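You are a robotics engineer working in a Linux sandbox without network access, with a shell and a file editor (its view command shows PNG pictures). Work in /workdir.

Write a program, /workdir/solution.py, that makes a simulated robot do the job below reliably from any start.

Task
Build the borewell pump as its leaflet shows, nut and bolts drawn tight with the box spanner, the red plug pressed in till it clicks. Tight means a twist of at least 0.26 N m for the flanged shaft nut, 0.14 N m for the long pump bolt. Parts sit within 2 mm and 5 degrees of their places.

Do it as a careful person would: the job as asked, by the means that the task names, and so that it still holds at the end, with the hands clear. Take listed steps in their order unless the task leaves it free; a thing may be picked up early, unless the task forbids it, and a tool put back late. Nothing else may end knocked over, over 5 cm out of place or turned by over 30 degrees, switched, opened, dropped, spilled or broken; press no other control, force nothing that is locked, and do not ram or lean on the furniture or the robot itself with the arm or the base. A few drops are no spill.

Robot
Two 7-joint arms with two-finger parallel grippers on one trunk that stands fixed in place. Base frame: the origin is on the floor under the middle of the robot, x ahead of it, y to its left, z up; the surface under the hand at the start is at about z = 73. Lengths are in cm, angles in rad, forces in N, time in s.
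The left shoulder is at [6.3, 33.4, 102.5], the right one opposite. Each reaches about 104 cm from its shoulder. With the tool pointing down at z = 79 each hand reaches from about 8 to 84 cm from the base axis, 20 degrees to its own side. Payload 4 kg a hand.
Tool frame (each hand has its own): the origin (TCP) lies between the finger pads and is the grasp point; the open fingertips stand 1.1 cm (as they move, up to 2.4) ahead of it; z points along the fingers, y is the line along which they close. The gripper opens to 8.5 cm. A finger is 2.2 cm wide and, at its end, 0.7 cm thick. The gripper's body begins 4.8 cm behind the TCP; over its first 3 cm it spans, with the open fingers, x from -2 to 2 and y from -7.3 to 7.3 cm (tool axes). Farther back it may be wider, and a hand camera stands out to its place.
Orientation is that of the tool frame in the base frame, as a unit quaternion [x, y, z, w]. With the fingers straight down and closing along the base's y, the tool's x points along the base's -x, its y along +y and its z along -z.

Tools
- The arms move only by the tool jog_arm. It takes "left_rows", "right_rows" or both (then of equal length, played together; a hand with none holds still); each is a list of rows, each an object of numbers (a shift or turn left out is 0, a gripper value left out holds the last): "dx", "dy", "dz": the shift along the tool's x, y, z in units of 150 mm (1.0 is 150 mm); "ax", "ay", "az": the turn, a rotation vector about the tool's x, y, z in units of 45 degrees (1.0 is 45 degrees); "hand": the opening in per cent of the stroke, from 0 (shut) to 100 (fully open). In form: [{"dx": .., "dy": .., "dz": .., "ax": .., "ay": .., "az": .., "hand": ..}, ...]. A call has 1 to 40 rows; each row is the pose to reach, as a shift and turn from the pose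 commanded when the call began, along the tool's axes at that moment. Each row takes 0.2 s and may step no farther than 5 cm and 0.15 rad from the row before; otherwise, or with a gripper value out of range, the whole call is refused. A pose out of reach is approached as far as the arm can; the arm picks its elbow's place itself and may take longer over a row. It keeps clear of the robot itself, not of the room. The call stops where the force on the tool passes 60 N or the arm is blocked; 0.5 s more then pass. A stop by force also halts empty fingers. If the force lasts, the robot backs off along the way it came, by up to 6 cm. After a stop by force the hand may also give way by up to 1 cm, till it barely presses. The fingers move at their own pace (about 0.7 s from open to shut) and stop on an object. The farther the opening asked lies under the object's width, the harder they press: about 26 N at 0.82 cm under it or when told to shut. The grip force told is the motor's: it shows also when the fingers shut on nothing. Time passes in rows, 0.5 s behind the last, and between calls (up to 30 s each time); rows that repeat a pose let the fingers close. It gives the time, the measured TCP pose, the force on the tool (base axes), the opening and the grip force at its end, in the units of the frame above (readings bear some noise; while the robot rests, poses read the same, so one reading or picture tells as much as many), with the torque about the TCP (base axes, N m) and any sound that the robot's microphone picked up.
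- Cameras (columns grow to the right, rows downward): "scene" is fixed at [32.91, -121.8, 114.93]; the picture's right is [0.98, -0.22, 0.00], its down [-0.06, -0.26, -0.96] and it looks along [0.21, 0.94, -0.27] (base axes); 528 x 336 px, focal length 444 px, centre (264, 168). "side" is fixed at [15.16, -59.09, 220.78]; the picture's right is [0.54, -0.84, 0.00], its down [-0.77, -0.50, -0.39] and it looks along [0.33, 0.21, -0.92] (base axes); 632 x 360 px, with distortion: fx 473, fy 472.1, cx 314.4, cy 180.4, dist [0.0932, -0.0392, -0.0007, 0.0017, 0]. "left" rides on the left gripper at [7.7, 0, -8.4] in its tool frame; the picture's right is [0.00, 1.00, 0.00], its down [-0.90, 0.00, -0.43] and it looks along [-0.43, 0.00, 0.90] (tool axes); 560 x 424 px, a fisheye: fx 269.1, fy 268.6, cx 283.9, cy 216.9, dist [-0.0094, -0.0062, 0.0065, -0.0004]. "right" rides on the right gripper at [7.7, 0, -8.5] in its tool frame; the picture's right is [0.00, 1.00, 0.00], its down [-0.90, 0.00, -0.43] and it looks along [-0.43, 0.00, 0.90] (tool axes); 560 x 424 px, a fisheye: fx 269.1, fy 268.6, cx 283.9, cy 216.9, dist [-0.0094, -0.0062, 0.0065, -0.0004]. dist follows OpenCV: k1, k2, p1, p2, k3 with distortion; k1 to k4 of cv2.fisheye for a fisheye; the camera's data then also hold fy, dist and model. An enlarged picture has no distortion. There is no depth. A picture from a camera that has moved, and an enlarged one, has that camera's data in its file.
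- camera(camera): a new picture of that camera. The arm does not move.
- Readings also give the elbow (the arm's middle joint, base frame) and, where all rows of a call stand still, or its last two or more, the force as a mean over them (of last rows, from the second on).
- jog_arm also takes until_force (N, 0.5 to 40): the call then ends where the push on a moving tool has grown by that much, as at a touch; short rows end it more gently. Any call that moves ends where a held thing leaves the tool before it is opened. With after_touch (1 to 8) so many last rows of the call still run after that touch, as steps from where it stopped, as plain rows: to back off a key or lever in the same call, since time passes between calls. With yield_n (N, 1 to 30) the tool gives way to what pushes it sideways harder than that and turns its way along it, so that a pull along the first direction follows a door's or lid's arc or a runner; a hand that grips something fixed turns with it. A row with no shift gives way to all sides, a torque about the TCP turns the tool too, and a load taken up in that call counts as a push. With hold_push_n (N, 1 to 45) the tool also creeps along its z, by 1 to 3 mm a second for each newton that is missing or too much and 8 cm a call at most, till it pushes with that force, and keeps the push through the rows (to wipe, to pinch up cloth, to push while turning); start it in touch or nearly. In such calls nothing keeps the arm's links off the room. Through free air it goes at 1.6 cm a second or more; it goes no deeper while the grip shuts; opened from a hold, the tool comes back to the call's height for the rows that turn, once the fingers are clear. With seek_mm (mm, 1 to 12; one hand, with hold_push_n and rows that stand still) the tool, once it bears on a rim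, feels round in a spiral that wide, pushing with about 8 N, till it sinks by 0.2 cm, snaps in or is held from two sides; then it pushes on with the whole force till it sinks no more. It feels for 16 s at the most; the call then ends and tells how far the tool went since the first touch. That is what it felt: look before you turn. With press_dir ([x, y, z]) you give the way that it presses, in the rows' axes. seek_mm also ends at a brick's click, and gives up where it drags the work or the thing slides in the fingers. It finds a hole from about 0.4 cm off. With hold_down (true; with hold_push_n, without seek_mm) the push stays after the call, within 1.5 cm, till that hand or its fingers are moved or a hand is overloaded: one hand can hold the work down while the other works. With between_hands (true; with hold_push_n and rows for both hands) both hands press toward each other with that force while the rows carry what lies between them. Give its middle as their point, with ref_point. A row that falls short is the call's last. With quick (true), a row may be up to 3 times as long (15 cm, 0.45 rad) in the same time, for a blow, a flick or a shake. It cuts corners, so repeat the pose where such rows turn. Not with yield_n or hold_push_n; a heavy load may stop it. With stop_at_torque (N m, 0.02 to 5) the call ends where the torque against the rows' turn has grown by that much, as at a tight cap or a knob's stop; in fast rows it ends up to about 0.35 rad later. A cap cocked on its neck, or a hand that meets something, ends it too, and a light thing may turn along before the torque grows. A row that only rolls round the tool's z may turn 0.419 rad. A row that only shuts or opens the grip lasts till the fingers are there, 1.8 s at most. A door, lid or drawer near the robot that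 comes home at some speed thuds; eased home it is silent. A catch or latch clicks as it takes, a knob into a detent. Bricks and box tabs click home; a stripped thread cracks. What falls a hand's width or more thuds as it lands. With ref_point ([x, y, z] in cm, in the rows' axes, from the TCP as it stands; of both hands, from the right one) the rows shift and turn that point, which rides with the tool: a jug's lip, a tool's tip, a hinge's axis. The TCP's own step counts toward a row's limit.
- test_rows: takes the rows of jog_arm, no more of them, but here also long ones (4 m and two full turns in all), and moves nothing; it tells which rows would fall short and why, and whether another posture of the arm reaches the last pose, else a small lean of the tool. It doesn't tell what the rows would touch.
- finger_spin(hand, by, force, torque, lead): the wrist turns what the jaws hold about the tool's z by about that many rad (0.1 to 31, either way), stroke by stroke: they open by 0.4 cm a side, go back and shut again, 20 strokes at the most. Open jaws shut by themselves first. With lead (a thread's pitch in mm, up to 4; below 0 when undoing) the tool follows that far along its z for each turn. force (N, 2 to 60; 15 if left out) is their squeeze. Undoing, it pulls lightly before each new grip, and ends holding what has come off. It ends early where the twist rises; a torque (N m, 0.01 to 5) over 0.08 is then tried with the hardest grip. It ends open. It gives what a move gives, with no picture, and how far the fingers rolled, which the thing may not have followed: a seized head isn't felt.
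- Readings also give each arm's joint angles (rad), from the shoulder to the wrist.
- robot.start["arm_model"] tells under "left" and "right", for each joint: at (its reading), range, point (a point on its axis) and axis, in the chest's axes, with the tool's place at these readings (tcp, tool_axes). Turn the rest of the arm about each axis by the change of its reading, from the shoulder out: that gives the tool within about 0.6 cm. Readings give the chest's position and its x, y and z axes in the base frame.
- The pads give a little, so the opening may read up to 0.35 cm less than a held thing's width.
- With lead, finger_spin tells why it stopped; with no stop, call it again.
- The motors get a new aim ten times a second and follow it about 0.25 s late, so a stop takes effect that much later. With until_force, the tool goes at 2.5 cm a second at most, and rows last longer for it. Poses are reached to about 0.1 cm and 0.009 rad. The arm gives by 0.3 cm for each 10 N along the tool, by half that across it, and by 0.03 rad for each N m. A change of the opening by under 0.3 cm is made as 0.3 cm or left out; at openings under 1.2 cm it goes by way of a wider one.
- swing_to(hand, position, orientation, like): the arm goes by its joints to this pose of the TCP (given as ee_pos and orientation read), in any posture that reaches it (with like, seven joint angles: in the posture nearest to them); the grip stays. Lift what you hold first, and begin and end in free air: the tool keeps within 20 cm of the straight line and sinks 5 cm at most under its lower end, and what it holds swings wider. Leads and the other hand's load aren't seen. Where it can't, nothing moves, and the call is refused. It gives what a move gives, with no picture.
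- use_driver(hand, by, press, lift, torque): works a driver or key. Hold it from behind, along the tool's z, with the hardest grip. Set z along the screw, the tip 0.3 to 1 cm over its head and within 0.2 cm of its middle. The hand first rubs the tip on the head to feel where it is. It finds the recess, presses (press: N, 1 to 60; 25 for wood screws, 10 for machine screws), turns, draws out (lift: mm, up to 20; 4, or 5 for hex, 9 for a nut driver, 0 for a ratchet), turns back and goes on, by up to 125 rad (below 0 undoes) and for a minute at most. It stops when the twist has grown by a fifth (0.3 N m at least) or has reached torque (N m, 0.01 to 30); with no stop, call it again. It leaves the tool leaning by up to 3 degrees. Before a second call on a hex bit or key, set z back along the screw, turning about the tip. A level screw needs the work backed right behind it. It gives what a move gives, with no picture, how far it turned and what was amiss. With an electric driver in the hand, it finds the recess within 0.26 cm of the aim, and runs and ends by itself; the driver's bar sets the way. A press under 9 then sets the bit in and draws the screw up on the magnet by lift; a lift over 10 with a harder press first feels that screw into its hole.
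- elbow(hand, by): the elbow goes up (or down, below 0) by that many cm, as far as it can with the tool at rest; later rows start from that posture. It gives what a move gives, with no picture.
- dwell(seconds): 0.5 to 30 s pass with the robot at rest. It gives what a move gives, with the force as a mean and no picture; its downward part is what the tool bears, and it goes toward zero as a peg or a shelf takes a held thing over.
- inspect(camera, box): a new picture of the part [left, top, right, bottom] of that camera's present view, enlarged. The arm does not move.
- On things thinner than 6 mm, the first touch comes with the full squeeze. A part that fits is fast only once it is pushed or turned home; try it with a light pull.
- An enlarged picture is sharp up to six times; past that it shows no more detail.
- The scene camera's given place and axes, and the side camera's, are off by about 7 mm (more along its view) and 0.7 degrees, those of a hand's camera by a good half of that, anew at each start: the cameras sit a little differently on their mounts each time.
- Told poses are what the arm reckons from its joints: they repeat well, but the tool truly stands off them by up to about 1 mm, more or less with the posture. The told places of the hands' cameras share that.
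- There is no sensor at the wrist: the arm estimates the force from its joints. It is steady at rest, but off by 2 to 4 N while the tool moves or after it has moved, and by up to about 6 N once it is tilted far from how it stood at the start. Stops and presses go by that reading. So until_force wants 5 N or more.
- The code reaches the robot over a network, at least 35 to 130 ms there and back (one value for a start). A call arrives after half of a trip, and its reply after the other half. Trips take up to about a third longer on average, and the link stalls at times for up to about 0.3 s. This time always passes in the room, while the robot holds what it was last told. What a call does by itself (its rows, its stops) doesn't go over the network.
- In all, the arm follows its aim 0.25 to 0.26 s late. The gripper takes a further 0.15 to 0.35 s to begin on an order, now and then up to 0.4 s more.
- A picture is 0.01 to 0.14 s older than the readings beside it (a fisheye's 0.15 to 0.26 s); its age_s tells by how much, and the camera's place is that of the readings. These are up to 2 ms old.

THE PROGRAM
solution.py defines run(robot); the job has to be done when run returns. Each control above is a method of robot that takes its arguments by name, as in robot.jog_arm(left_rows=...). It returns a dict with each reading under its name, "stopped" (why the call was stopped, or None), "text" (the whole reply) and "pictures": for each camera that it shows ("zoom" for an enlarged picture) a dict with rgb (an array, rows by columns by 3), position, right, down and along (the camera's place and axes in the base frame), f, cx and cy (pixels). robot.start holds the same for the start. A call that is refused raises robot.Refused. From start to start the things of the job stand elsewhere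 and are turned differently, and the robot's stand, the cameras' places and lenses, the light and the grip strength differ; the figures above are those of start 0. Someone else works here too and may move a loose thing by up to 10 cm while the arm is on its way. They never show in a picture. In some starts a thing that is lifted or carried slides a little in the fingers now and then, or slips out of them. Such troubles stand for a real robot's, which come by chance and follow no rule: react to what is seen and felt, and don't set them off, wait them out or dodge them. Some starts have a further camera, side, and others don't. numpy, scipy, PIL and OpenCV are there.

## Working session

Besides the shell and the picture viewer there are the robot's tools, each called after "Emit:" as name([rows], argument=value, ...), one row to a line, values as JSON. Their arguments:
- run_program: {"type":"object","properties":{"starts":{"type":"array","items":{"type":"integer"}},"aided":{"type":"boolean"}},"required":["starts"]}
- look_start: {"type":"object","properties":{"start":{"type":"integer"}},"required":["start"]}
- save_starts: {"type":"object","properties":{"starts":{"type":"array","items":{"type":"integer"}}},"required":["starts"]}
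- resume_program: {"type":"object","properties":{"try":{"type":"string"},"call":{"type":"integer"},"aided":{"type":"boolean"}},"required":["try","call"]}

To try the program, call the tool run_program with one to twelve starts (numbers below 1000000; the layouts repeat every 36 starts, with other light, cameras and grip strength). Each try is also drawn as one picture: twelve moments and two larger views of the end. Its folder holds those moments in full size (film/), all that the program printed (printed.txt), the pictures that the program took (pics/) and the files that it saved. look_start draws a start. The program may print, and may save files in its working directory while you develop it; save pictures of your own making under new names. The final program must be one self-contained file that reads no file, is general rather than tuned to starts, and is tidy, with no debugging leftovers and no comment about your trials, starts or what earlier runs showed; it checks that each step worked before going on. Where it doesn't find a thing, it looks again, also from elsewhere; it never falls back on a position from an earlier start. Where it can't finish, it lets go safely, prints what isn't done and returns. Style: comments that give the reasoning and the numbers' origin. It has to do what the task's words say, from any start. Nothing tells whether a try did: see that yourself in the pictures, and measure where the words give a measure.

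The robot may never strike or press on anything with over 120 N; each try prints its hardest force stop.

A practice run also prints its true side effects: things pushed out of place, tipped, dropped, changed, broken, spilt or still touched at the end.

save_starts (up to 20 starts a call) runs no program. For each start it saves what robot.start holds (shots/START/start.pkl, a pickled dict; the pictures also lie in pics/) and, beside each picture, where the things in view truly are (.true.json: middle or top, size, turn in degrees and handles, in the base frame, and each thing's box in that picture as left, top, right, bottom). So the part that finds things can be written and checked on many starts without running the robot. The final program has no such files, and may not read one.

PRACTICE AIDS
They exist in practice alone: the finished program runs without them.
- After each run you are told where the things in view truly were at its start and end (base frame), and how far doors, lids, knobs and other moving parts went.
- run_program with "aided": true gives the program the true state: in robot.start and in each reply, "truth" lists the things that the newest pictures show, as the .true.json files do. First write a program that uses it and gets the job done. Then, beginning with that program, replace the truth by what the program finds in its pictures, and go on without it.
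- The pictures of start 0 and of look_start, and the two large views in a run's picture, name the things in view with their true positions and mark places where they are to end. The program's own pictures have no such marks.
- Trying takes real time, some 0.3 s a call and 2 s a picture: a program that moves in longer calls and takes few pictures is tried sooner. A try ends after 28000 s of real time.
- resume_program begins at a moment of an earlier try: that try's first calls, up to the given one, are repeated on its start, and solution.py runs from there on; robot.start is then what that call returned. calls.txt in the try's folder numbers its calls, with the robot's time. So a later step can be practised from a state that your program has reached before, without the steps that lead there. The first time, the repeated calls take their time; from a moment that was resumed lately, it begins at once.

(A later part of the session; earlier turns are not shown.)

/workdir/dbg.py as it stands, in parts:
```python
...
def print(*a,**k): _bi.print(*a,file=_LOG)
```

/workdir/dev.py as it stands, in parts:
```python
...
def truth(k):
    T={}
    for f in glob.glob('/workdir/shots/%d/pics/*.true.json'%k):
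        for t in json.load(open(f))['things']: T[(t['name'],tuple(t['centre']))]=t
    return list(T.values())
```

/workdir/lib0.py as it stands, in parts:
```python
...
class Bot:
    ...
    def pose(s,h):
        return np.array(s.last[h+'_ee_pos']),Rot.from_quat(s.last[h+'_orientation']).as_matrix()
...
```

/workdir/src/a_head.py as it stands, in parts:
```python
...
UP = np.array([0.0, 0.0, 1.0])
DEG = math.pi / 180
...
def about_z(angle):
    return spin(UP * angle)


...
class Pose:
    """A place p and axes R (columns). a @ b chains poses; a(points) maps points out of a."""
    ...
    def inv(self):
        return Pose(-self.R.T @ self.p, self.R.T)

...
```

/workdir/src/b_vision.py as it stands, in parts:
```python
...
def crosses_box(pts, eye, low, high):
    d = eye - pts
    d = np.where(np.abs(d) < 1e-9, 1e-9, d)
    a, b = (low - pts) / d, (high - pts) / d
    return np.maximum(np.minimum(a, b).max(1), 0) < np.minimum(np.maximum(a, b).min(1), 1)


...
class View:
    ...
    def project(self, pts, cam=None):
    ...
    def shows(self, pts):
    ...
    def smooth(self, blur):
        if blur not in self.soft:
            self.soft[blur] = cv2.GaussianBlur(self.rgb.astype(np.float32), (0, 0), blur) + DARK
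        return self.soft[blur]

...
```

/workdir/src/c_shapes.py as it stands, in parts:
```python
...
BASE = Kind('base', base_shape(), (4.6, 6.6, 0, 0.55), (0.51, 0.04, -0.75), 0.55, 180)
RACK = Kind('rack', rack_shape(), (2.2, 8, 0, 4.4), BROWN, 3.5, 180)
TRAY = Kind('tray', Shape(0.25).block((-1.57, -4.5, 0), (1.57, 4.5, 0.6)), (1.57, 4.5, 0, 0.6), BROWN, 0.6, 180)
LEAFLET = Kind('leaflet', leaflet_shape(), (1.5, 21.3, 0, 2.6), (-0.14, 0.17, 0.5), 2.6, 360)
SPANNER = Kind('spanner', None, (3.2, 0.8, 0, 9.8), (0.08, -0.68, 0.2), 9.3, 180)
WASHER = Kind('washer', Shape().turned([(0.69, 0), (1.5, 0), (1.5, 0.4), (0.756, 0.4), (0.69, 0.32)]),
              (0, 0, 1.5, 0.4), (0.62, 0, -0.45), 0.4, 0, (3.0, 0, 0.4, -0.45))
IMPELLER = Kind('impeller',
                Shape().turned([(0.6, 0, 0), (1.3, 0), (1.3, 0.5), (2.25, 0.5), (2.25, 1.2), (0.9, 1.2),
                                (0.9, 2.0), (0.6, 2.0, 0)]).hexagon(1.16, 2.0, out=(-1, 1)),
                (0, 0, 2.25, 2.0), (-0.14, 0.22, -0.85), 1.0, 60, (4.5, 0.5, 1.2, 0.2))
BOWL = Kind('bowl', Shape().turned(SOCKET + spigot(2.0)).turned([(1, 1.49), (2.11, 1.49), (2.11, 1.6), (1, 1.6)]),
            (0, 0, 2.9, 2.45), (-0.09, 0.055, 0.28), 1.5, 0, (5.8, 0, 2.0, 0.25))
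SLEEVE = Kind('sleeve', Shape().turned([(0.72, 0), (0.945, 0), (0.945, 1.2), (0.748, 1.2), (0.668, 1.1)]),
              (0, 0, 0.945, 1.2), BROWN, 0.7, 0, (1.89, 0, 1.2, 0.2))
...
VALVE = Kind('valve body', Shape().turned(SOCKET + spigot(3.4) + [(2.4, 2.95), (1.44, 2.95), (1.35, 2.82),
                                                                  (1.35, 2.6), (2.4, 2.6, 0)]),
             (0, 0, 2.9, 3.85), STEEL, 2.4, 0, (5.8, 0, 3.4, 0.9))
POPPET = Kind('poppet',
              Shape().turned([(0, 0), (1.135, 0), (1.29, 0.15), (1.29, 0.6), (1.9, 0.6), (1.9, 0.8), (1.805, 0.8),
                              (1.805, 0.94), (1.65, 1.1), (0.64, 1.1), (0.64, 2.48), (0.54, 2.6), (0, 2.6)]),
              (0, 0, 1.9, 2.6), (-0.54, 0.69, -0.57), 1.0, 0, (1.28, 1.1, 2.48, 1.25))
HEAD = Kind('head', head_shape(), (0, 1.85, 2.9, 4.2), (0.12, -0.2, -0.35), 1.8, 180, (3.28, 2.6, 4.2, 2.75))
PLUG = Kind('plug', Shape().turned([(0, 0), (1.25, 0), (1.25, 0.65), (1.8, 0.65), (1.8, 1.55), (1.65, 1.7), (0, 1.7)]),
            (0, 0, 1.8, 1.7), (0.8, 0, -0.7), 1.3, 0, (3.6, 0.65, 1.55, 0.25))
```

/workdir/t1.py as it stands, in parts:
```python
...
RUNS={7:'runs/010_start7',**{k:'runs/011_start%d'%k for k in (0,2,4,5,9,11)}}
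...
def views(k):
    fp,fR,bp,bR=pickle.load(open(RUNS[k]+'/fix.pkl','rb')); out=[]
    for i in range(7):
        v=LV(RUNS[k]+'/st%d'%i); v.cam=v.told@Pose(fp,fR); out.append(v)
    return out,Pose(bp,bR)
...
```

```bash
cd /workdir && cat > src/f_survey.py <<'E'


# ---------------------------------------------------------------- finding things by their colour

GRAIN = 0.2  # cm per cell of the maps.


class Survey:
    """Maps of the table from a round of pictures, out to the reach of the arms."""

    def __init__(self, views, table, blind=()):
        """`blind` lists boxes (low, high) that hide what is behind them."""
        self.views, self.table, self.blind = views, table, blind
        self.cells = np.dstack(np.meshgrid(np.arange(10, 105, GRAIN), np.arange(-100, 50, GRAIN), 0.0))
        self.free = np.ones(self.cells.shape[:2], bool)
        self.tints = []
        for view in views:
            log = np.log(view.smooth(0.6))
            tint = np.dstack([log[..., 0] - log[..., 1], log[..., 2] - log[..., 1], log[..., 1]])
            under, weight = self.sample(view, tint, table)
            self.tints.append(tint - np.median(under[weight > 0.1], axis=0))  # Most of it is bare table.
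        # How unlike the table each pixel is: wood varies far more in brightness than in hue.
        self.odd = [np.linalg.norm(tint / np.float32([0.03, 0.04, 0.3]), axis=2) for tint in self.tints]
        self.wood = self.mosaic([np.clip(3.5 - odd, 0, 1) for odd in self.odd], table)

    def sample(self, view, image, z):
        """The image on the map's cells at height z, and how well the view shows each of them."""
        places = self.cells[2::5, 2::5] + z * UP
        flat = places.reshape(-1, 3)
        weight = view.shows(flat) * np.clip(1 - np.hypot(*(flat - view.cam.p)[:, :2].T) / 42, 0, 1) ** 2
        for low, high in self.blind:
            weight *= ~crosses_box(flat, view.cam.p, low, high)
        uv, weight = (cv2.resize(np.float32(a), self.cells.shape[1::-1])
                      for a in (view.project(places), cv2.erode(weight.reshape(places.shape[:2]), None)))
        return cv2.remap(image, uv, None, cv2.INTER_LINEAR), weight

    def mosaic(self, images, z):
        samples = [self.sample(view, image, z) for view, image in zip(self.views, images)]
        return sum(image * weight for image, weight in samples) / (sum(weight for _, weight in samples) + 1e-4)

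    def likeness(self, colour, z):
        """Per cell, the share of the pictures in which it has this colour rather than the table's."""
        spread = np.float32(np.abs(colour) * 0.15 + [0.035, 0.035, 0.22])
        owns = [np.linalg.norm((tint - np.float32(colour)) / spread, axis=2) for tint in self.tints]
        return self.mosaic([np.clip((odd - own) / 1.5, 0, 1) * np.clip(3.2 - own, 0, 1)
                            for odd, own in zip(self.odd, owns)], z)

    def claim(self, pose, bulk):
        """Marks a thing's outline as explained, so that nothing else is sought there."""
        self.free &= outside(pose.inv()(self.cells), bulk) > 0.7

    def sightings(self, kind, count=1, lift=0.0, least=0.2):
        """The best places where the kind's colour fills its outline and bare wood surrounds it."""
        like = self.likeness(kind.colour, self.table + lift + kind.face) * self.free
        around = 1.0 * like + 0.5 * (1 - self.wood) * self.free
        half = int((math.hypot(*kind.bulk[:2]) + kind.radius + 2.5) / GRAIN)
        grid = np.dstack(np.meshgrid(*[np.arange(-half, half + 1) * GRAIN] * 2, 0.0))
        yaws = np.arange(0, kind.period, 4 * DEG) if kind.bulk[1] else [0.0]
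        scores = []
        for yaw in yaws:
            local = grid @ about_z(yaw)
            out = outside(local, kind.bulk)
            inside, band = out <= 0, (out > 0.7) & (out < 2.2)
            if kind is LEAFLET:  # Only its foot is sought; the rest of the board rises behind that.
                band &= local[..., 0] < kind.bulk[0]
            scores.append(cv2.filter2D(like, -1, inside / inside.sum()) - cv2.filter2D(around, -1, band / band.sum()))
        best, found = np.max(scores, axis=0), []
        while len(found) < count and best.max() > least:
            cell = np.unravel_index(best.argmax(), best.shape)
            yaw = yaws[np.argmax([score[cell] for score in scores])]
            found.append(Pose(self.cells[cell] + (self.table + lift) * UP, about_z(yaw)))
            found[-1].score = best.max()
            self.claim(found[-1], kind.bulk)
            best[outside(found[-1].inv()(self.cells), kind.bulk) < kind.radius + 1] = -1
        return found


def outside(points, bulk):
    """How far points lie outside of a thing's outline as seen from above, in its own frame."""
    beyond = np.abs(points[..., :2]) - bulk[:2]
    return np.linalg.norm(np.maximum(beyond, 0), axis=-1) + np.minimum(beyond.max(-1), 0) - bulk[2]
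E
cat > t2.py <<'E'
from t1 import *
import copy
for k in RUNS:
    V,b=views(k); t=time.time(); S=Survey(V,b.p[2]); T=truth(k); print('== start',k)
    if k==7: 
        for v,ti in zip(V,S.tints):
            u,w=v.project(np.array([36.3,-45.9,74.5])).astype(int)
            if v.shows(np.array([[36.3,-45.9,74.5]]))[0]: print(ti[w,u])
    def what(p):
        for t in T:
            e=np.hypot(*(np.array(t['centre'])-p.p)[:2])
            if e<1: return t['name'].split()[-1][:3]+'%.1f'%e
        return '(%.1f,%.1f,%d)'%(*(p.p-b.p)[:2],p.yaw/DEG)
    for kind,lift,n in ((BASE,0,1),(LEAFLET,0,1),(SPANNER,0,1),(RACK,0,1),(WASHER,1.5,1),(TRAY,0,1),(VALVE,0,1),(BOWL,0,4),(HEAD,0,1),(IMPELLER,0,4),(POPPET,0,1),(PLUG,0,1),(SLEEVE,0,1)):
        fr=S.free.copy(); F=S.sightings(kind,n+1,lift,-1); S.free=fr
        if kind not in (SPANNER,WASHER): 
            for p in F[:n]: S.claim(p,kind.bulk)
        print(kind.name[:4],' '.join('%.2f%s'%(p.score,what(p)) for p in F[:n]),'|%.2f%s'%(F[n].score,what(F[n]) if F[n].score>.6*F[n-1].score else ''),end='; ')
    print('%.1fs'%(time.time()-t))
E
python3 t2.py
```

```text
== start 7
[ 0.968  0.163 -0.656]
[ 0.795  0.16  -0.448]
base 0.59(-0.0,-0.0,0) |0.10; leaf 0.72(22.0,3.0,0) |0.60(40.8,27.2,-76); span 0.60(14.6,19.0,4) |0.03; rack 0.58(14.6,23.8,0) |0.18; wash 0.66was0.1 |0.02; tray 0.46(6.4,19.0,0) |0.18; valv 0.76bod0.2 |0.35; bowl 0.76bow0.2 0.72bow0.2 0.51bow0.2 0.40bow0.3 |0.33(-10.8,60.6,0); head 0.66hea0.1 |0.03; impe 0.97imp0.0 0.97imp0.1 0.96imp0.1 0.95imp0.1 |0.25; popp 0.82pop0.2 |0.00; plug 0.02(-20.8,-20.6,0) |0.00; slee 0.75sle0.1 |0.44; 20.9s
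== start 0
base 0.53(0.0,-0.1,0) |0.13; leaf 0.72(22.4,-2.3,0) |0.59(42.2,18.5,-87); span 0.66(14.4,18.9,4) |0.05; rack 0.57(14.6,23.7,0) |0.19; wash 0.51was0.2 |0.03; tray 0.49(6.2,18.9,4) |0.20; valv 0.74bod0.3 |0.43; bowl 0.79bow0.3 0.75bow0.4 0.72bow0.2 0.71bow0.2 |0.39; head 0.62hea0.1 |0.03; impe 0.94imp0.3 0.91imp0.2 0.90imp0.3 0.88imp0.2 |0.25; popp 0.81pop0.4 |0.00; plug 0.10(-1.6,-34.7,0) |0.01; slee 0.54sle0.2 |0.45(13.8,32.9,0); 18.0s
== start 2
base 0.58(0.1,0.0,0) |0.08; leaf 0.73(22.3,-2.2,0) |0.55(42.3,18.6,-87); span 0.28(14.3,18.4,176) |0.00; rack 0.55(14.5,23.8,0) |0.17; wash 0.68was0.1 |0.03; tray 0.45(6.3,19.0,0) |0.19; valv 0.72bod0.3 |0.35; bowl 0.81bow0.0 0.70bow0.2 0.68bow0.1 0.57bow0.3 |0.33; head 0.55hea0.1 |0.02; impe 0.98imp0.0 0.97imp0.1 0.97imp0.1 0.96imp0.1 |0.26; popp 0.81pop0.3 |0.00; plug 0.04(9.7,-32.6,0) |0.01; slee 0.77sle0.1 |0.49(13.7,33.0,0); 19.3s
== start 4
base 0.56(0.0,-0.1,0) |0.13; leaf 0.81(42.2,-21.5,88) |0.73(22.0,-2.1,0); span 0.66(14.4,18.9,4) |0.08; rack 0.54(14.2,22.7,0) |0.23; wash 0.60was0.2 |0.03; tray 0.49(6.0,18.9,4) |0.28; valv 0.71bod0.3 |0.47bow0.0; bowl 0.76bow0.1 0.74bow0.0 0.69bow0.3 0.64bow0.2 |0.31; head 0.59hea0.1 |0.03; impe 0.96imp0.0 0.95imp0.1 0.94imp0.0 0.93imp0.1 |0.61(42.2,-26.3,0); popp 0.83pop0.1 |0.00; plug 0.06(-0.8,-20.7,0) |0.00; slee 0.70(13.8,32.1,0) |0.68sle0.3; 22.0s
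== start 5
base 0.47(-0.1,0.1,0) |0.06; leaf 0.68(22.1,-1.9,0) |0.53(42.1,19.1,-87); span 0.63(14.5,18.9,4) |0.02; rack 0.52(14.5,23.9,0) |0.19; wash 0.52was0.1 |0.02; tray 0.48(6.1,18.9,4) |0.20; valv 0.70bod0.3 |0.53bow0.2; bowl 0.70bow0.4 0.70bow0.1 0.65bow0.2 0.62bow0.4 |0.35; head 0.57hea0.2 |0.07; impe 0.94imp0.1 0.92imp0.1 0.91imp0.0 0.85imp0.2 |0.25; popp 0.81pop0.1 |0.00; plug 0.13(5.7,-21.9,0) |0.01; slee 0.54sle0.3 |0.44(13.5,33.1,0); 19.8s
== start 9
base 0.57(-0.0,-0.0,0) |0.10; leaf 0.64(21.2,-1.6,0) |0.54(40.8,19.8,-84); span 0.60(14.4,19.0,176) |0.02; rack 0.52(14.4,23.8,0) |0.16; wash 0.66was0.1 |0.01; tray 0.41(6.2,19.0,0) |0.18; valv 0.73bod0.1 |0.38; bowl 0.72bow0.3 0.70bow0.4 0.67bow0.2 0.46bow0.2 |0.40(47.4,3.0,0); head 0.58hea0.1 |0.08; impe 0.95imp0.1 0.94imp0.2 0.91imp0.2 0.85imp0.1 |0.24; popp 0.70pop0.1 |0.00; plug 0.00(-23.4,-26.0,0) |0.00; slee 0.71sle0.1 |0.63(45.0,-0.8,0); 19.2s
== start 11
base 0.45(0.0,0.0,0) |0.09; leaf 0.61(20.6,-5.8,0) |0.38(41.4,-25.2,88); span 0.62(14.6,18.8,4) |0.01; rack 0.49(14.6,23.8,0) |0.20; wash 0.48was0.1 |0.02; tray 0.46(6.2,18.8,4) |0.13; valv 0.63bod0.1 |0.56bow0.4; bowl 0.76bow0.4 0.76bow0.4 0.70bow0.3 0.46(47.4,-5.0,0) |0.45bow0.2; head 0.59hea0.1 |0.14; impe 0.95imp0.2 0.90imp0.1 0.88imp0.1 0.84imp0.2 |0.24; popp 0.71pop0.2 |0.00; plug 0.08(-8.0,-10.0,0) |0.00; slee 0.75(45.2,-9.0,0) |0.56sle0.2; 17.0s
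```

```bash
cd /workdir && ls && wc -l src/*.py && cat src/a_head.py && cat src/b_vision.py
```

```text
arm.py
dbg.py
dev.py
ex1.py
ex2.py
fix3.npy
lib0.py
m1.py
m2.py
mk.sh
pics
rect.py
runs
sheet.py
shots
solution.py
src
src_old
start0
t1.py
t2.py
v
   98 src/a_head.py
  293 src/b_vision.py
   95 src/c_shapes.py
  128 src/d_hand.py
   36 src/e_calib.py
   81 src/f_survey.py
  731 total
"""Builds the borewell pump of the leaflet."""
import math

import cv2
import numpy as np
from scipy.optimize import least_squares
from scipy.spatial.transform import Rotation

UP = np.array([0.0, 0.0, 1.0])
DEG = math.pi / 180


class Trouble(Exception):
    """A step cannot be done; the text says why."""


# ---------------------------------------------------------------- poses

def spin(vector):
    return Rotation.from_rotvec(vector).as_matrix()


def about_z(angle):
    return spin(UP * angle)


def wrap(angle, period=2 * math.pi):
    return (angle + period / 2) % period - period / 2


def unit(v):
    return v / (np.linalg.norm(v, axis=-1, keepdims=True) + 1e-12)


def level(heading):
    return np.array([math.cos(heading), math.sin(heading), 0.0])


def swing_onto(a, b):
    """The least turn that takes the unit vector a to b."""
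    axis = np.cross(a, b)
    if np.linalg.norm(axis) < 1e-9:
        axis = np.cross(a, [0.6, 0.8, 0.0])
    return spin(unit(axis) * math.atan2(np.linalg.norm(np.cross(a, b)), a @ b))


class Pose:
    """A place p and axes R (columns). a @ b chains poses; a(points) maps points out of a."""

    def __init__(self, p, R=None):
        self.p = np.array(p, float)
        self.R = np.eye(3) if R is None else np.array(R, float)

    def __matmul__(self, other):
        return Pose(self.p + self.R @ other.p, self.R @ other.R)

    def __call__(self, points):
        return np.asarray(points, float) @ self.R.T + self.p

    def inv(self):
        return Pose(-self.R.T @ self.p, self.R.T)

    def moved(self, shift):
        return Pose(self.p + shift, self.R)

    def nudged(self, by):
        """Shifted by by[:3] and turned on the spot by the rotation vector by[3:]."""
        return Pose(self.p + by[:3], spin(by[3:]) @ self.R)

    def beyond(self, other):
        """The shift and turn that nudge the other pose onto this one."""
        return np.r_[self.p - other.p, Rotation.from_matrix(self.R @ other.R.T).as_rotvec()]

    def turned(self, R, pivot):
        return Pose(pivot + R @ (self.p - pivot), R @ self.R)

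    @property
    def yaw(self):
        return math.atan2(self.R[1, 0], self.R[0, 0])

    @property
    def tilt(self):
        return math.acos(np.clip(self.R[2, 2], -1, 1))


def hand_axes(heading, lean):
    """Tool axes with the camera's side toward `heading` and the fingers leaning that way."""
    out = level(heading)
    x = out * math.cos(lean) + UP * math.sin(lean)
    z = out * math.sin(lean) - UP * math.cos(lean)
    return np.column_stack([x, np.cross(z, x), z])


def fingertip(opening):
    """How far the fingertips stand ahead of the TCP: they swing on links 5.7 cm long, from
    1.1 cm when open to 2.4 cm when shut."""
    return math.sqrt(5.715 ** 2 - (min(opening, 8.5) / 2 - 0.56) ** 2) - 3.26


# ---------------------------------------------------------------- fitting shapes to pictures

DARK = 25  # Grey levels added before colours are compared by ratio, to drown the grain of dark areas.
FAINT = 0.035  # A relative colour step of this size is as likely grain or wood as a part's edge.


class Shape:
    """The edges of a thing in its own frame, and the solids that hide them from a camera."""

    def __init__(self, gap=0.12):
        self.gap = gap
        # Per edge point: its place, the edge's direction, and a place just off the surface.
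        self.pts, self.tan, self.off = np.zeros((3, 0, 3))
        self.solids, self.boxes, self.walls = [], [], []

    def add(self, pts, tan, out):
        self.pts, self.tan = np.vstack([self.pts, pts]), np.vstack([self.tan, tan])
        self.off = np.vstack([self.off, pts + 0.035 * out])
        return self

    def ring(self, r, z, at=(0, 0), out=(1, 1)):
        a = np.linspace(0, 2 * math.pi, int(np.clip(6.3 * r / self.gap, 20, 90)), endpoint=False)
        radial = np.c_[np.cos(a), np.sin(a), 0 * a]
        return self.add(np.r_[at, z] + r * radial, np.cross(UP, radial), out[0] * radial + out[1] * UP)

    def line(self, a, b, out):
        n = int(np.clip(np.linalg.norm(np.subtract(b, a)) / self.gap, 4, 30))
        pts = a + np.outer(np.arange(1, n + 1) / (n + 1), np.subtract(b, a))
        return self.add(pts, np.tile(unit(np.subtract(b, a)), (n, 1)), np.array(out))

    def loop(self, corners, out=(1, 1)):
        """A level polygon, its corners given counter-clockwise."""
        for a, b in zip(corners, np.roll(corners, -1, axis=0)):
            self.line(a, b, out[0] * np.cross(unit(b - a), UP) + out[1] * UP)
        return self

    def hexagon(self, flats, z, at=(0, 0), phase=0.0, out=(1, 1)):
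        return self.loop(hex_corners(flats, z, at, phase), out)

    def solid(self, profile, at=(0, 0)):
        """A turned body from its (radius, height) outline, rastered at 0.1 mm."""
        outline = np.array([corner[:2] for corner in profile], float)
        low = outline[:, 1].min() - 0.01
        cells = np.round((outline - [0, low]) * 100).astype(np.int32)
        grid = np.zeros((cells[:, 1].max() + 2, cells[:, 0].max() + 2), np.uint8)
        self.solids.append((cv2.fillPoly(grid, [cells], 1) > 0, low, at))
        return self

    def turned(self, profile, at=(0, 0)):
        """A turned body, outlined counter-clockwise. Each corner gives a ring (bar those with a
        third entry, which hardly show), and each outer wall a silhouette."""
        outline = np.array([corner[:2] for corner in profile], float)
        sides = unit(outline - np.roll(outline, 1, axis=0))
        for i, (r, z) in enumerate(outline):
            run = sides[i] + sides[(i + 1) % len(sides)]
            if r > 0 and len(profile[i]) == 2:
                self.ring(r, z, at, (run[1], -run[0]))
            if r == outline[i - 1, 0] > 0 and z - outline[i - 1, 1] > 0.45:
                self.walls.append((r, outline[i - 1, 1], z, at))
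        return self.solid(profile, at)

    def block(self, low, high):
        """A box, by the edges of its top."""
        (x0, y0, _), (x1, y1, z) = low, high
        self.boxes.append((np.array(low), np.array(high)))
        return self.loop(np.array([(x0, y0, z), (x1, y0, z), (x1, y1, z), (x0, y1, z)]))

    def stacked(self, other, z):
        """Adds another shape, raised by z."""
        up = z * UP
        self.pts, self.off = np.vstack([self.pts, other.pts + up]), np.vstack([self.off, other.off + up])
        self.tan = np.vstack([self.tan, other.tan])
        self.solids += [(grid, low + z, at) for grid, low, at in other.solids]
        self.walls += [(r, z0 + z, z1 + z, at) for r, z0, z1, at in other.walls]
        return self

    def edges(self, eye):
        """The edge points and their directions that can be seen from `eye` (own frame)."""
        pts, tan, off = [self.pts], [self.tan], [self.off]
        for r, z0, z1, at in self.walls:
            out = eye[:2] - at
            if np.linalg.norm(out) > 1.5 * r:
                z = np.linspace(z0, z1, int(np.clip((z1 - z0) / self.gap, 4, 60)))[1:-1]
                for side in (-1, 1):
                    radial = level(math.atan2(out[1], out[0]) + side * math.acos(r / np.linalg.norm(out)))
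                    pts.append(np.r_[at, 0] + r * radial + np.outer(z, UP))
                    tan.append(np.tile(UP, (len(z), 1)))
                    off.append(pts[-1] + 0.035 * radial)
        seen = ~self.hides(np.vstack(off), eye)
        return np.vstack(pts)[seen], np.vstack(tan)[seen]

    def hides(self, pts, eye):
        steps = np.r_[np.arange(0.05, 2.5, 0.07), np.arange(2.5, 15, 0.25)].astype(np.float32)
        x, y, z = (pts.T.astype(np.float32)[..., None]
                   + unit(eye - pts).T.astype(np.float32)[..., None] * steps)
        hidden = np.zeros(len(pts), bool)
        for grid, low, at in self.solids:
            col = np.minimum(np.hypot(x - at[0], y - at[1]) * 100 + 0.5, grid.shape[1] - 1)
            row = np.clip((z - low) * 100 + 0.5, 0, grid.shape[0] - 1)
            hidden |= grid[row.astype(np.int32), col.astype(np.int32)].any(1)
        for low, high in self.boxes:
            hidden |= crosses_box(pts, eye, low, high)
        return hidden


def hex_corners(flats, z, at=(0, 0), phase=0.0):
    a = phase + np.arange(6) * math.pi / 3
    r = flats / math.sqrt(3)
    return np.c_[at[0] + r * np.cos(a), at[1] + r * np.sin(a), z + 0 * a]


def crosses_box(pts, eye, low, high):
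    d = eye - pts
    d = np.where(np.abs(d) < 1e-9, 1e-9, d)
    a, b = (low - pts) / d, (high - pts) / d
    return np.maximum(np.minimum(a, b).max(1), 0) < np.minimum(np.maximum(a, b).min(1), 1)


def gripper_boxes(opening):
    """Boxes in the tool frame round the pads, their links and the body, which block the view."""
    h, tip = opening / 2, fingertip(opening)
    boxes = [((-2, -7.5, -15), (2, 7.5, -4.7))]
    for half, y0, y1, z0, z1 in ((1.17, h - 0.05, h + 1.4, tip - 3.9, tip + 0.07),
                                 (2.0, min(h, 0.5 * h + 0.3), h + 3.4, -4.8, tip - 3.7)):
        boxes += [((-half, y0, z0), (half, y1, z1)), ((-half, -y1, z0), (half, -y0, z1))]
    return np.array(boxes, float)


class View:
    """One picture of a hand camera. `fix` is how the camera truly sits against its told pose."""

    def __init__(self, picture, fix=None, tool=None, opening=8.5):
        self.rgb = np.asarray(picture['rgb'])
        axes = np.column_stack([picture['right'], picture['down'], picture['along']])
        self.told = Pose(picture['position'], Rotation.from_matrix(axes).as_matrix())
        self.cam = self.told if fix is None else self.told @ fix
        self.f = np.array([picture['f'], picture.get('fy', picture['f'])], float)
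        # The told centre counts from the corner of the first pixel, arrays from its middle.
        self.centre = np.array([picture['cx'], picture['cy']], float) - 0.5
        self.dist = picture['dist'] if picture.get('model') == 'fisheye' else None
        self.tool, self.opening = tool, opening
        self.size = np.array(self.rgb.shape[1::-1])
        self.soft, self.fields = {}, {}

    def project(self, pts, cam=None):
        x = (cam or self.cam).inv()(pts)
        if self.dist is None:
            return x[..., :2] / np.maximum(x[..., 2:], 0.1) * self.f + self.centre
        r = np.hypot(x[..., 0], x[..., 1]) + 1e-9
        t = np.arctan2(r, x[..., 2])
        t = t * (1 + sum(k * t ** (2 * i + 2) for i, k in enumerate(self.dist)))
        return x[..., :2] * (t / r)[..., None] * self.f + self.centre

    def scale(self, point):
        """Pixels per cm at a point."""
        d = self.cam.inv()(point)
        return self.f[0] / max(d[2] if self.dist is None else np.linalg.norm(d), 1.0)

    def shows(self, pts):
        uv = self.project(pts)
        seen = ((uv > 4) & (uv < self.size - 5)).all(1)
        if self.tool is not None:
            back = self.tool.inv()
            for low, high in gripper_boxes(self.opening):
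                seen &= ~crosses_box(back(pts), back(self.cam.p), low, high)
        return seen

    def smooth(self, blur):
        if blur not in self.soft:
            self.soft[blur] = cv2.GaussianBlur(self.rgb.astype(np.float32), (0, 0), blur) + DARK
        return self.soft[blur]

    def edge_points(self, shape, pose):
        pts, tan = shape.edges(pose.inv()(self.cam.p))
        seen = self.shows(pose(pts))
        return pts[seen], tan[seen]

    def normals(self, pose, pts, tan):
        uv = self.project(pose(pts))
        along = unit(self.project(pose(pts + 0.01 * tan)) - uv)
        return uv, np.c_[-along[:, 1], along[:, 0]]

    def contrast(self, uv, normal, offsets, blur):
        """The colour step across each model edge at the given offsets from it, as a share of
        the brightness there, so that an edge counts the same in dim and in bright light."""
        along = np.c_[normal[:, 1], -normal[:, 0]]
        sides = []
        for side in (-0.6 * blur, 0.6 * blur):
            at = uv[:, None] + normal[:, None] * (offsets + side)[:, None]
            sides.append(sum(cv2.remap(self.smooth(blur), np.float32(at + along[:, None] * slide * blur),
                                       None, cv2.INTER_LINEAR, borderMode=cv2.BORDER_REPLICATE)
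                             for slide in (-1.5, 0, 1.5)))
        return np.linalg.norm((sides[1] - sides[0]) / sides[0].mean(1, keepdims=True), axis=2)

    def match(self, uv, normal, reach, blur):
        """For each model edge point the offset to the likeliest picture edge, and its weight."""
        step = max(0.5, reach / 10)
        offsets = np.arange(-round(reach / step) - 1, round(reach / step) + 2) * step
        c = self.contrast(uv, normal, offsets, blur)
        a, b, d = c[:, :-2], c[:, 1:-1], c[:, 2:]
        firm = b ** 2 / (b ** 2 + FAINT ** 2)
        merit = ((b >= a) & (b > d)) * firm * b ** 0.3 * np.exp(-(offsets[1:-1] / reach) ** 2 * 1.5)
        pick = np.arange(len(uv)), merit.argmax(1)
        between = 0.5 * (a - d)[pick] / np.minimum((a - 2 * b + d)[pick], -1e-9)
        return offsets[1:-1][pick[1]] + np.clip(between, -0.5, 0.5) * step, firm[pick] * (merit[pick] > 0)


def edge_field(image, blur):
    """Per pixel a complex number: its size (0 to 1) tells how sure an edge is there, its angle is
    twice that of the edge's normal. A strong edge counts little more than a clear one."""
    gx, gy = (cv2.Sobel(np.log(image), cv2.CV_32F, *d) * (0.15 * blur) for d in ((1, 0), (0, 1)))
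    size = np.sqrt((gx * gx + gy * gy).sum(2)) + 1e-9
    return ((gx + 1j * gy) ** 2).sum(2) / size / (size + 3 * FAINT)


def slide(view, shape, pose, span, free):
    """Slides the shape's outline over the picture by up to `span` cm, along the directions in
    the columns of `free`; gives the best score and pose."""
    pts, tan = view.edge_points(shape, pose)
    if len(pts) < 15:
        return 0.0, pose
    keep = np.linspace(0, len(pts) - 1, min(len(pts), 260)).astype(int)
    uv, normal = view.normals(pose, pts[keep], tan[keep])
    middle = pose(pts.mean(0))
    scale = view.scale(middle)
    step = max(1.0, 0.035 * scale, span * scale / 30)
    blur = max(1.0, round(1.6 * step) / 2)
    if blur not in view.fields:
        view.fields[blur] = np.pad(edge_field(view.smooth(blur), blur), 1)
    n = int(span * scale / step) + 1
    grid = np.stack(np.meshgrid(*[np.arange(-n, n + 1) * step] * 2), -1).reshape(-1, 2)
    at = np.clip(np.rint(uv[:, None] + grid + 1).astype(np.int32), 0, view.size + 1)
    agree = (view.fields[blur][at[..., 1], at[..., 0]] * ((normal @ [1, -1j]) ** 2)[:, None]).real
    score = np.maximum(agree, -0.1).mean(0)
    slope = (view.project(middle + 0.001 * free.T) - view.project(middle)).T * 1000
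    return score.max(), pose.moved(free @ np.linalg.pinv(slope) @ grid[score.argmax()])


class Fit:
    """A fitted pose. `score` is the share of the model's visible edges that the picture shows;
    `cov` is the covariance of its shift and turn in the base axes."""

    def __init__(self, pose, score=0.0, cov=None):
        self.pose, self.score, self.cov = pose, score, cov


def leeway(shift, turn, axes=np.eye(3)):
    """How far a pose may be off, in cm along and degrees about the given axes, as a 6 x 6 root
    of its covariance. 0 holds that freedom fast."""
    return np.kron(np.eye(2), axes) * np.r_[np.ones(3) * shift, np.ones(3) * turn * DEG]


def refine(views, shape, pose, spread, start=0.08):
    """Draws the shape's edges onto those of the pictures by weighted Gauss-Newton steps.
    `start` is the distance in cm from which edges are first drawn in."""
    total = np.zeros(6)
    for stage, reach_cm in enumerate((start, start * 0.7, 0.045, 0.03, 0.02, 0.02)):
        if stage % 2 == 0:
            seen = [view.edge_points(shape, pose) for view in views]
        rows, misses, weights, gates = [], [], [], []
        for view, (pts, tan) in zip(views, seen):
            if len(pts) < 15:
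                continue
            world = pose(pts)
            reach = max(1.6, reach_cm * view.scale(world.mean(0)))
            uv, normal = view.normals(pose, pts, tan)
            miss, weight = view.match(uv, normal, reach, max(1.0, round(reach / 2.5) / 2))
            slope = np.stack([((view.project(world + 0.01 * e) - uv) * normal).sum(1) * 100
                              for e in np.eye(3)], 1)
            rows.append(np.c_[slope, np.cross(world - pose.p, slope)])
            misses.append(miss)
            weights.append(weight)
            gates.append(np.full(len(pts), reach / 2.5))
        if not rows:
            return Fit(pose)
        J, miss, weight, gate = np.vstack(rows) @ spread, *map(np.concatenate, (misses, weights, gates))
        step = np.zeros(6)
        for _ in range(4):
            # Neighbouring points err together, so about ten count as one reading.
            w = weight / (1 + ((miss - J @ step) / gate) ** 2) / gate ** 2 / 10
            information = J.T @ (J * w[:, None]) + np.eye(6)
            step = np.linalg.solve(information, J.T @ (w * miss) - total)
        total += step
        pose = pose.nudged(spread @ step)
    score = (weight * np.exp(-((miss - J @ step) / (1.6 * gate)) ** 2)).mean()
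    return Fit(pose, float(score), spread @ np.linalg.solve(information, spread.T))


def locate(view, shape, guesses, span, spread, keep=2):
    """The best fit near any of the guessed poses, each searched `span` cm around."""
    found = sorted((slide(view, shape, pose, span, spread[:3, :3]) for pose in guesses), key=lambda pair: -pair[0])
    return max((refine([view], shape, pose, spread) for _, pose in found[:keep]), key=lambda fit: fit.score)
```

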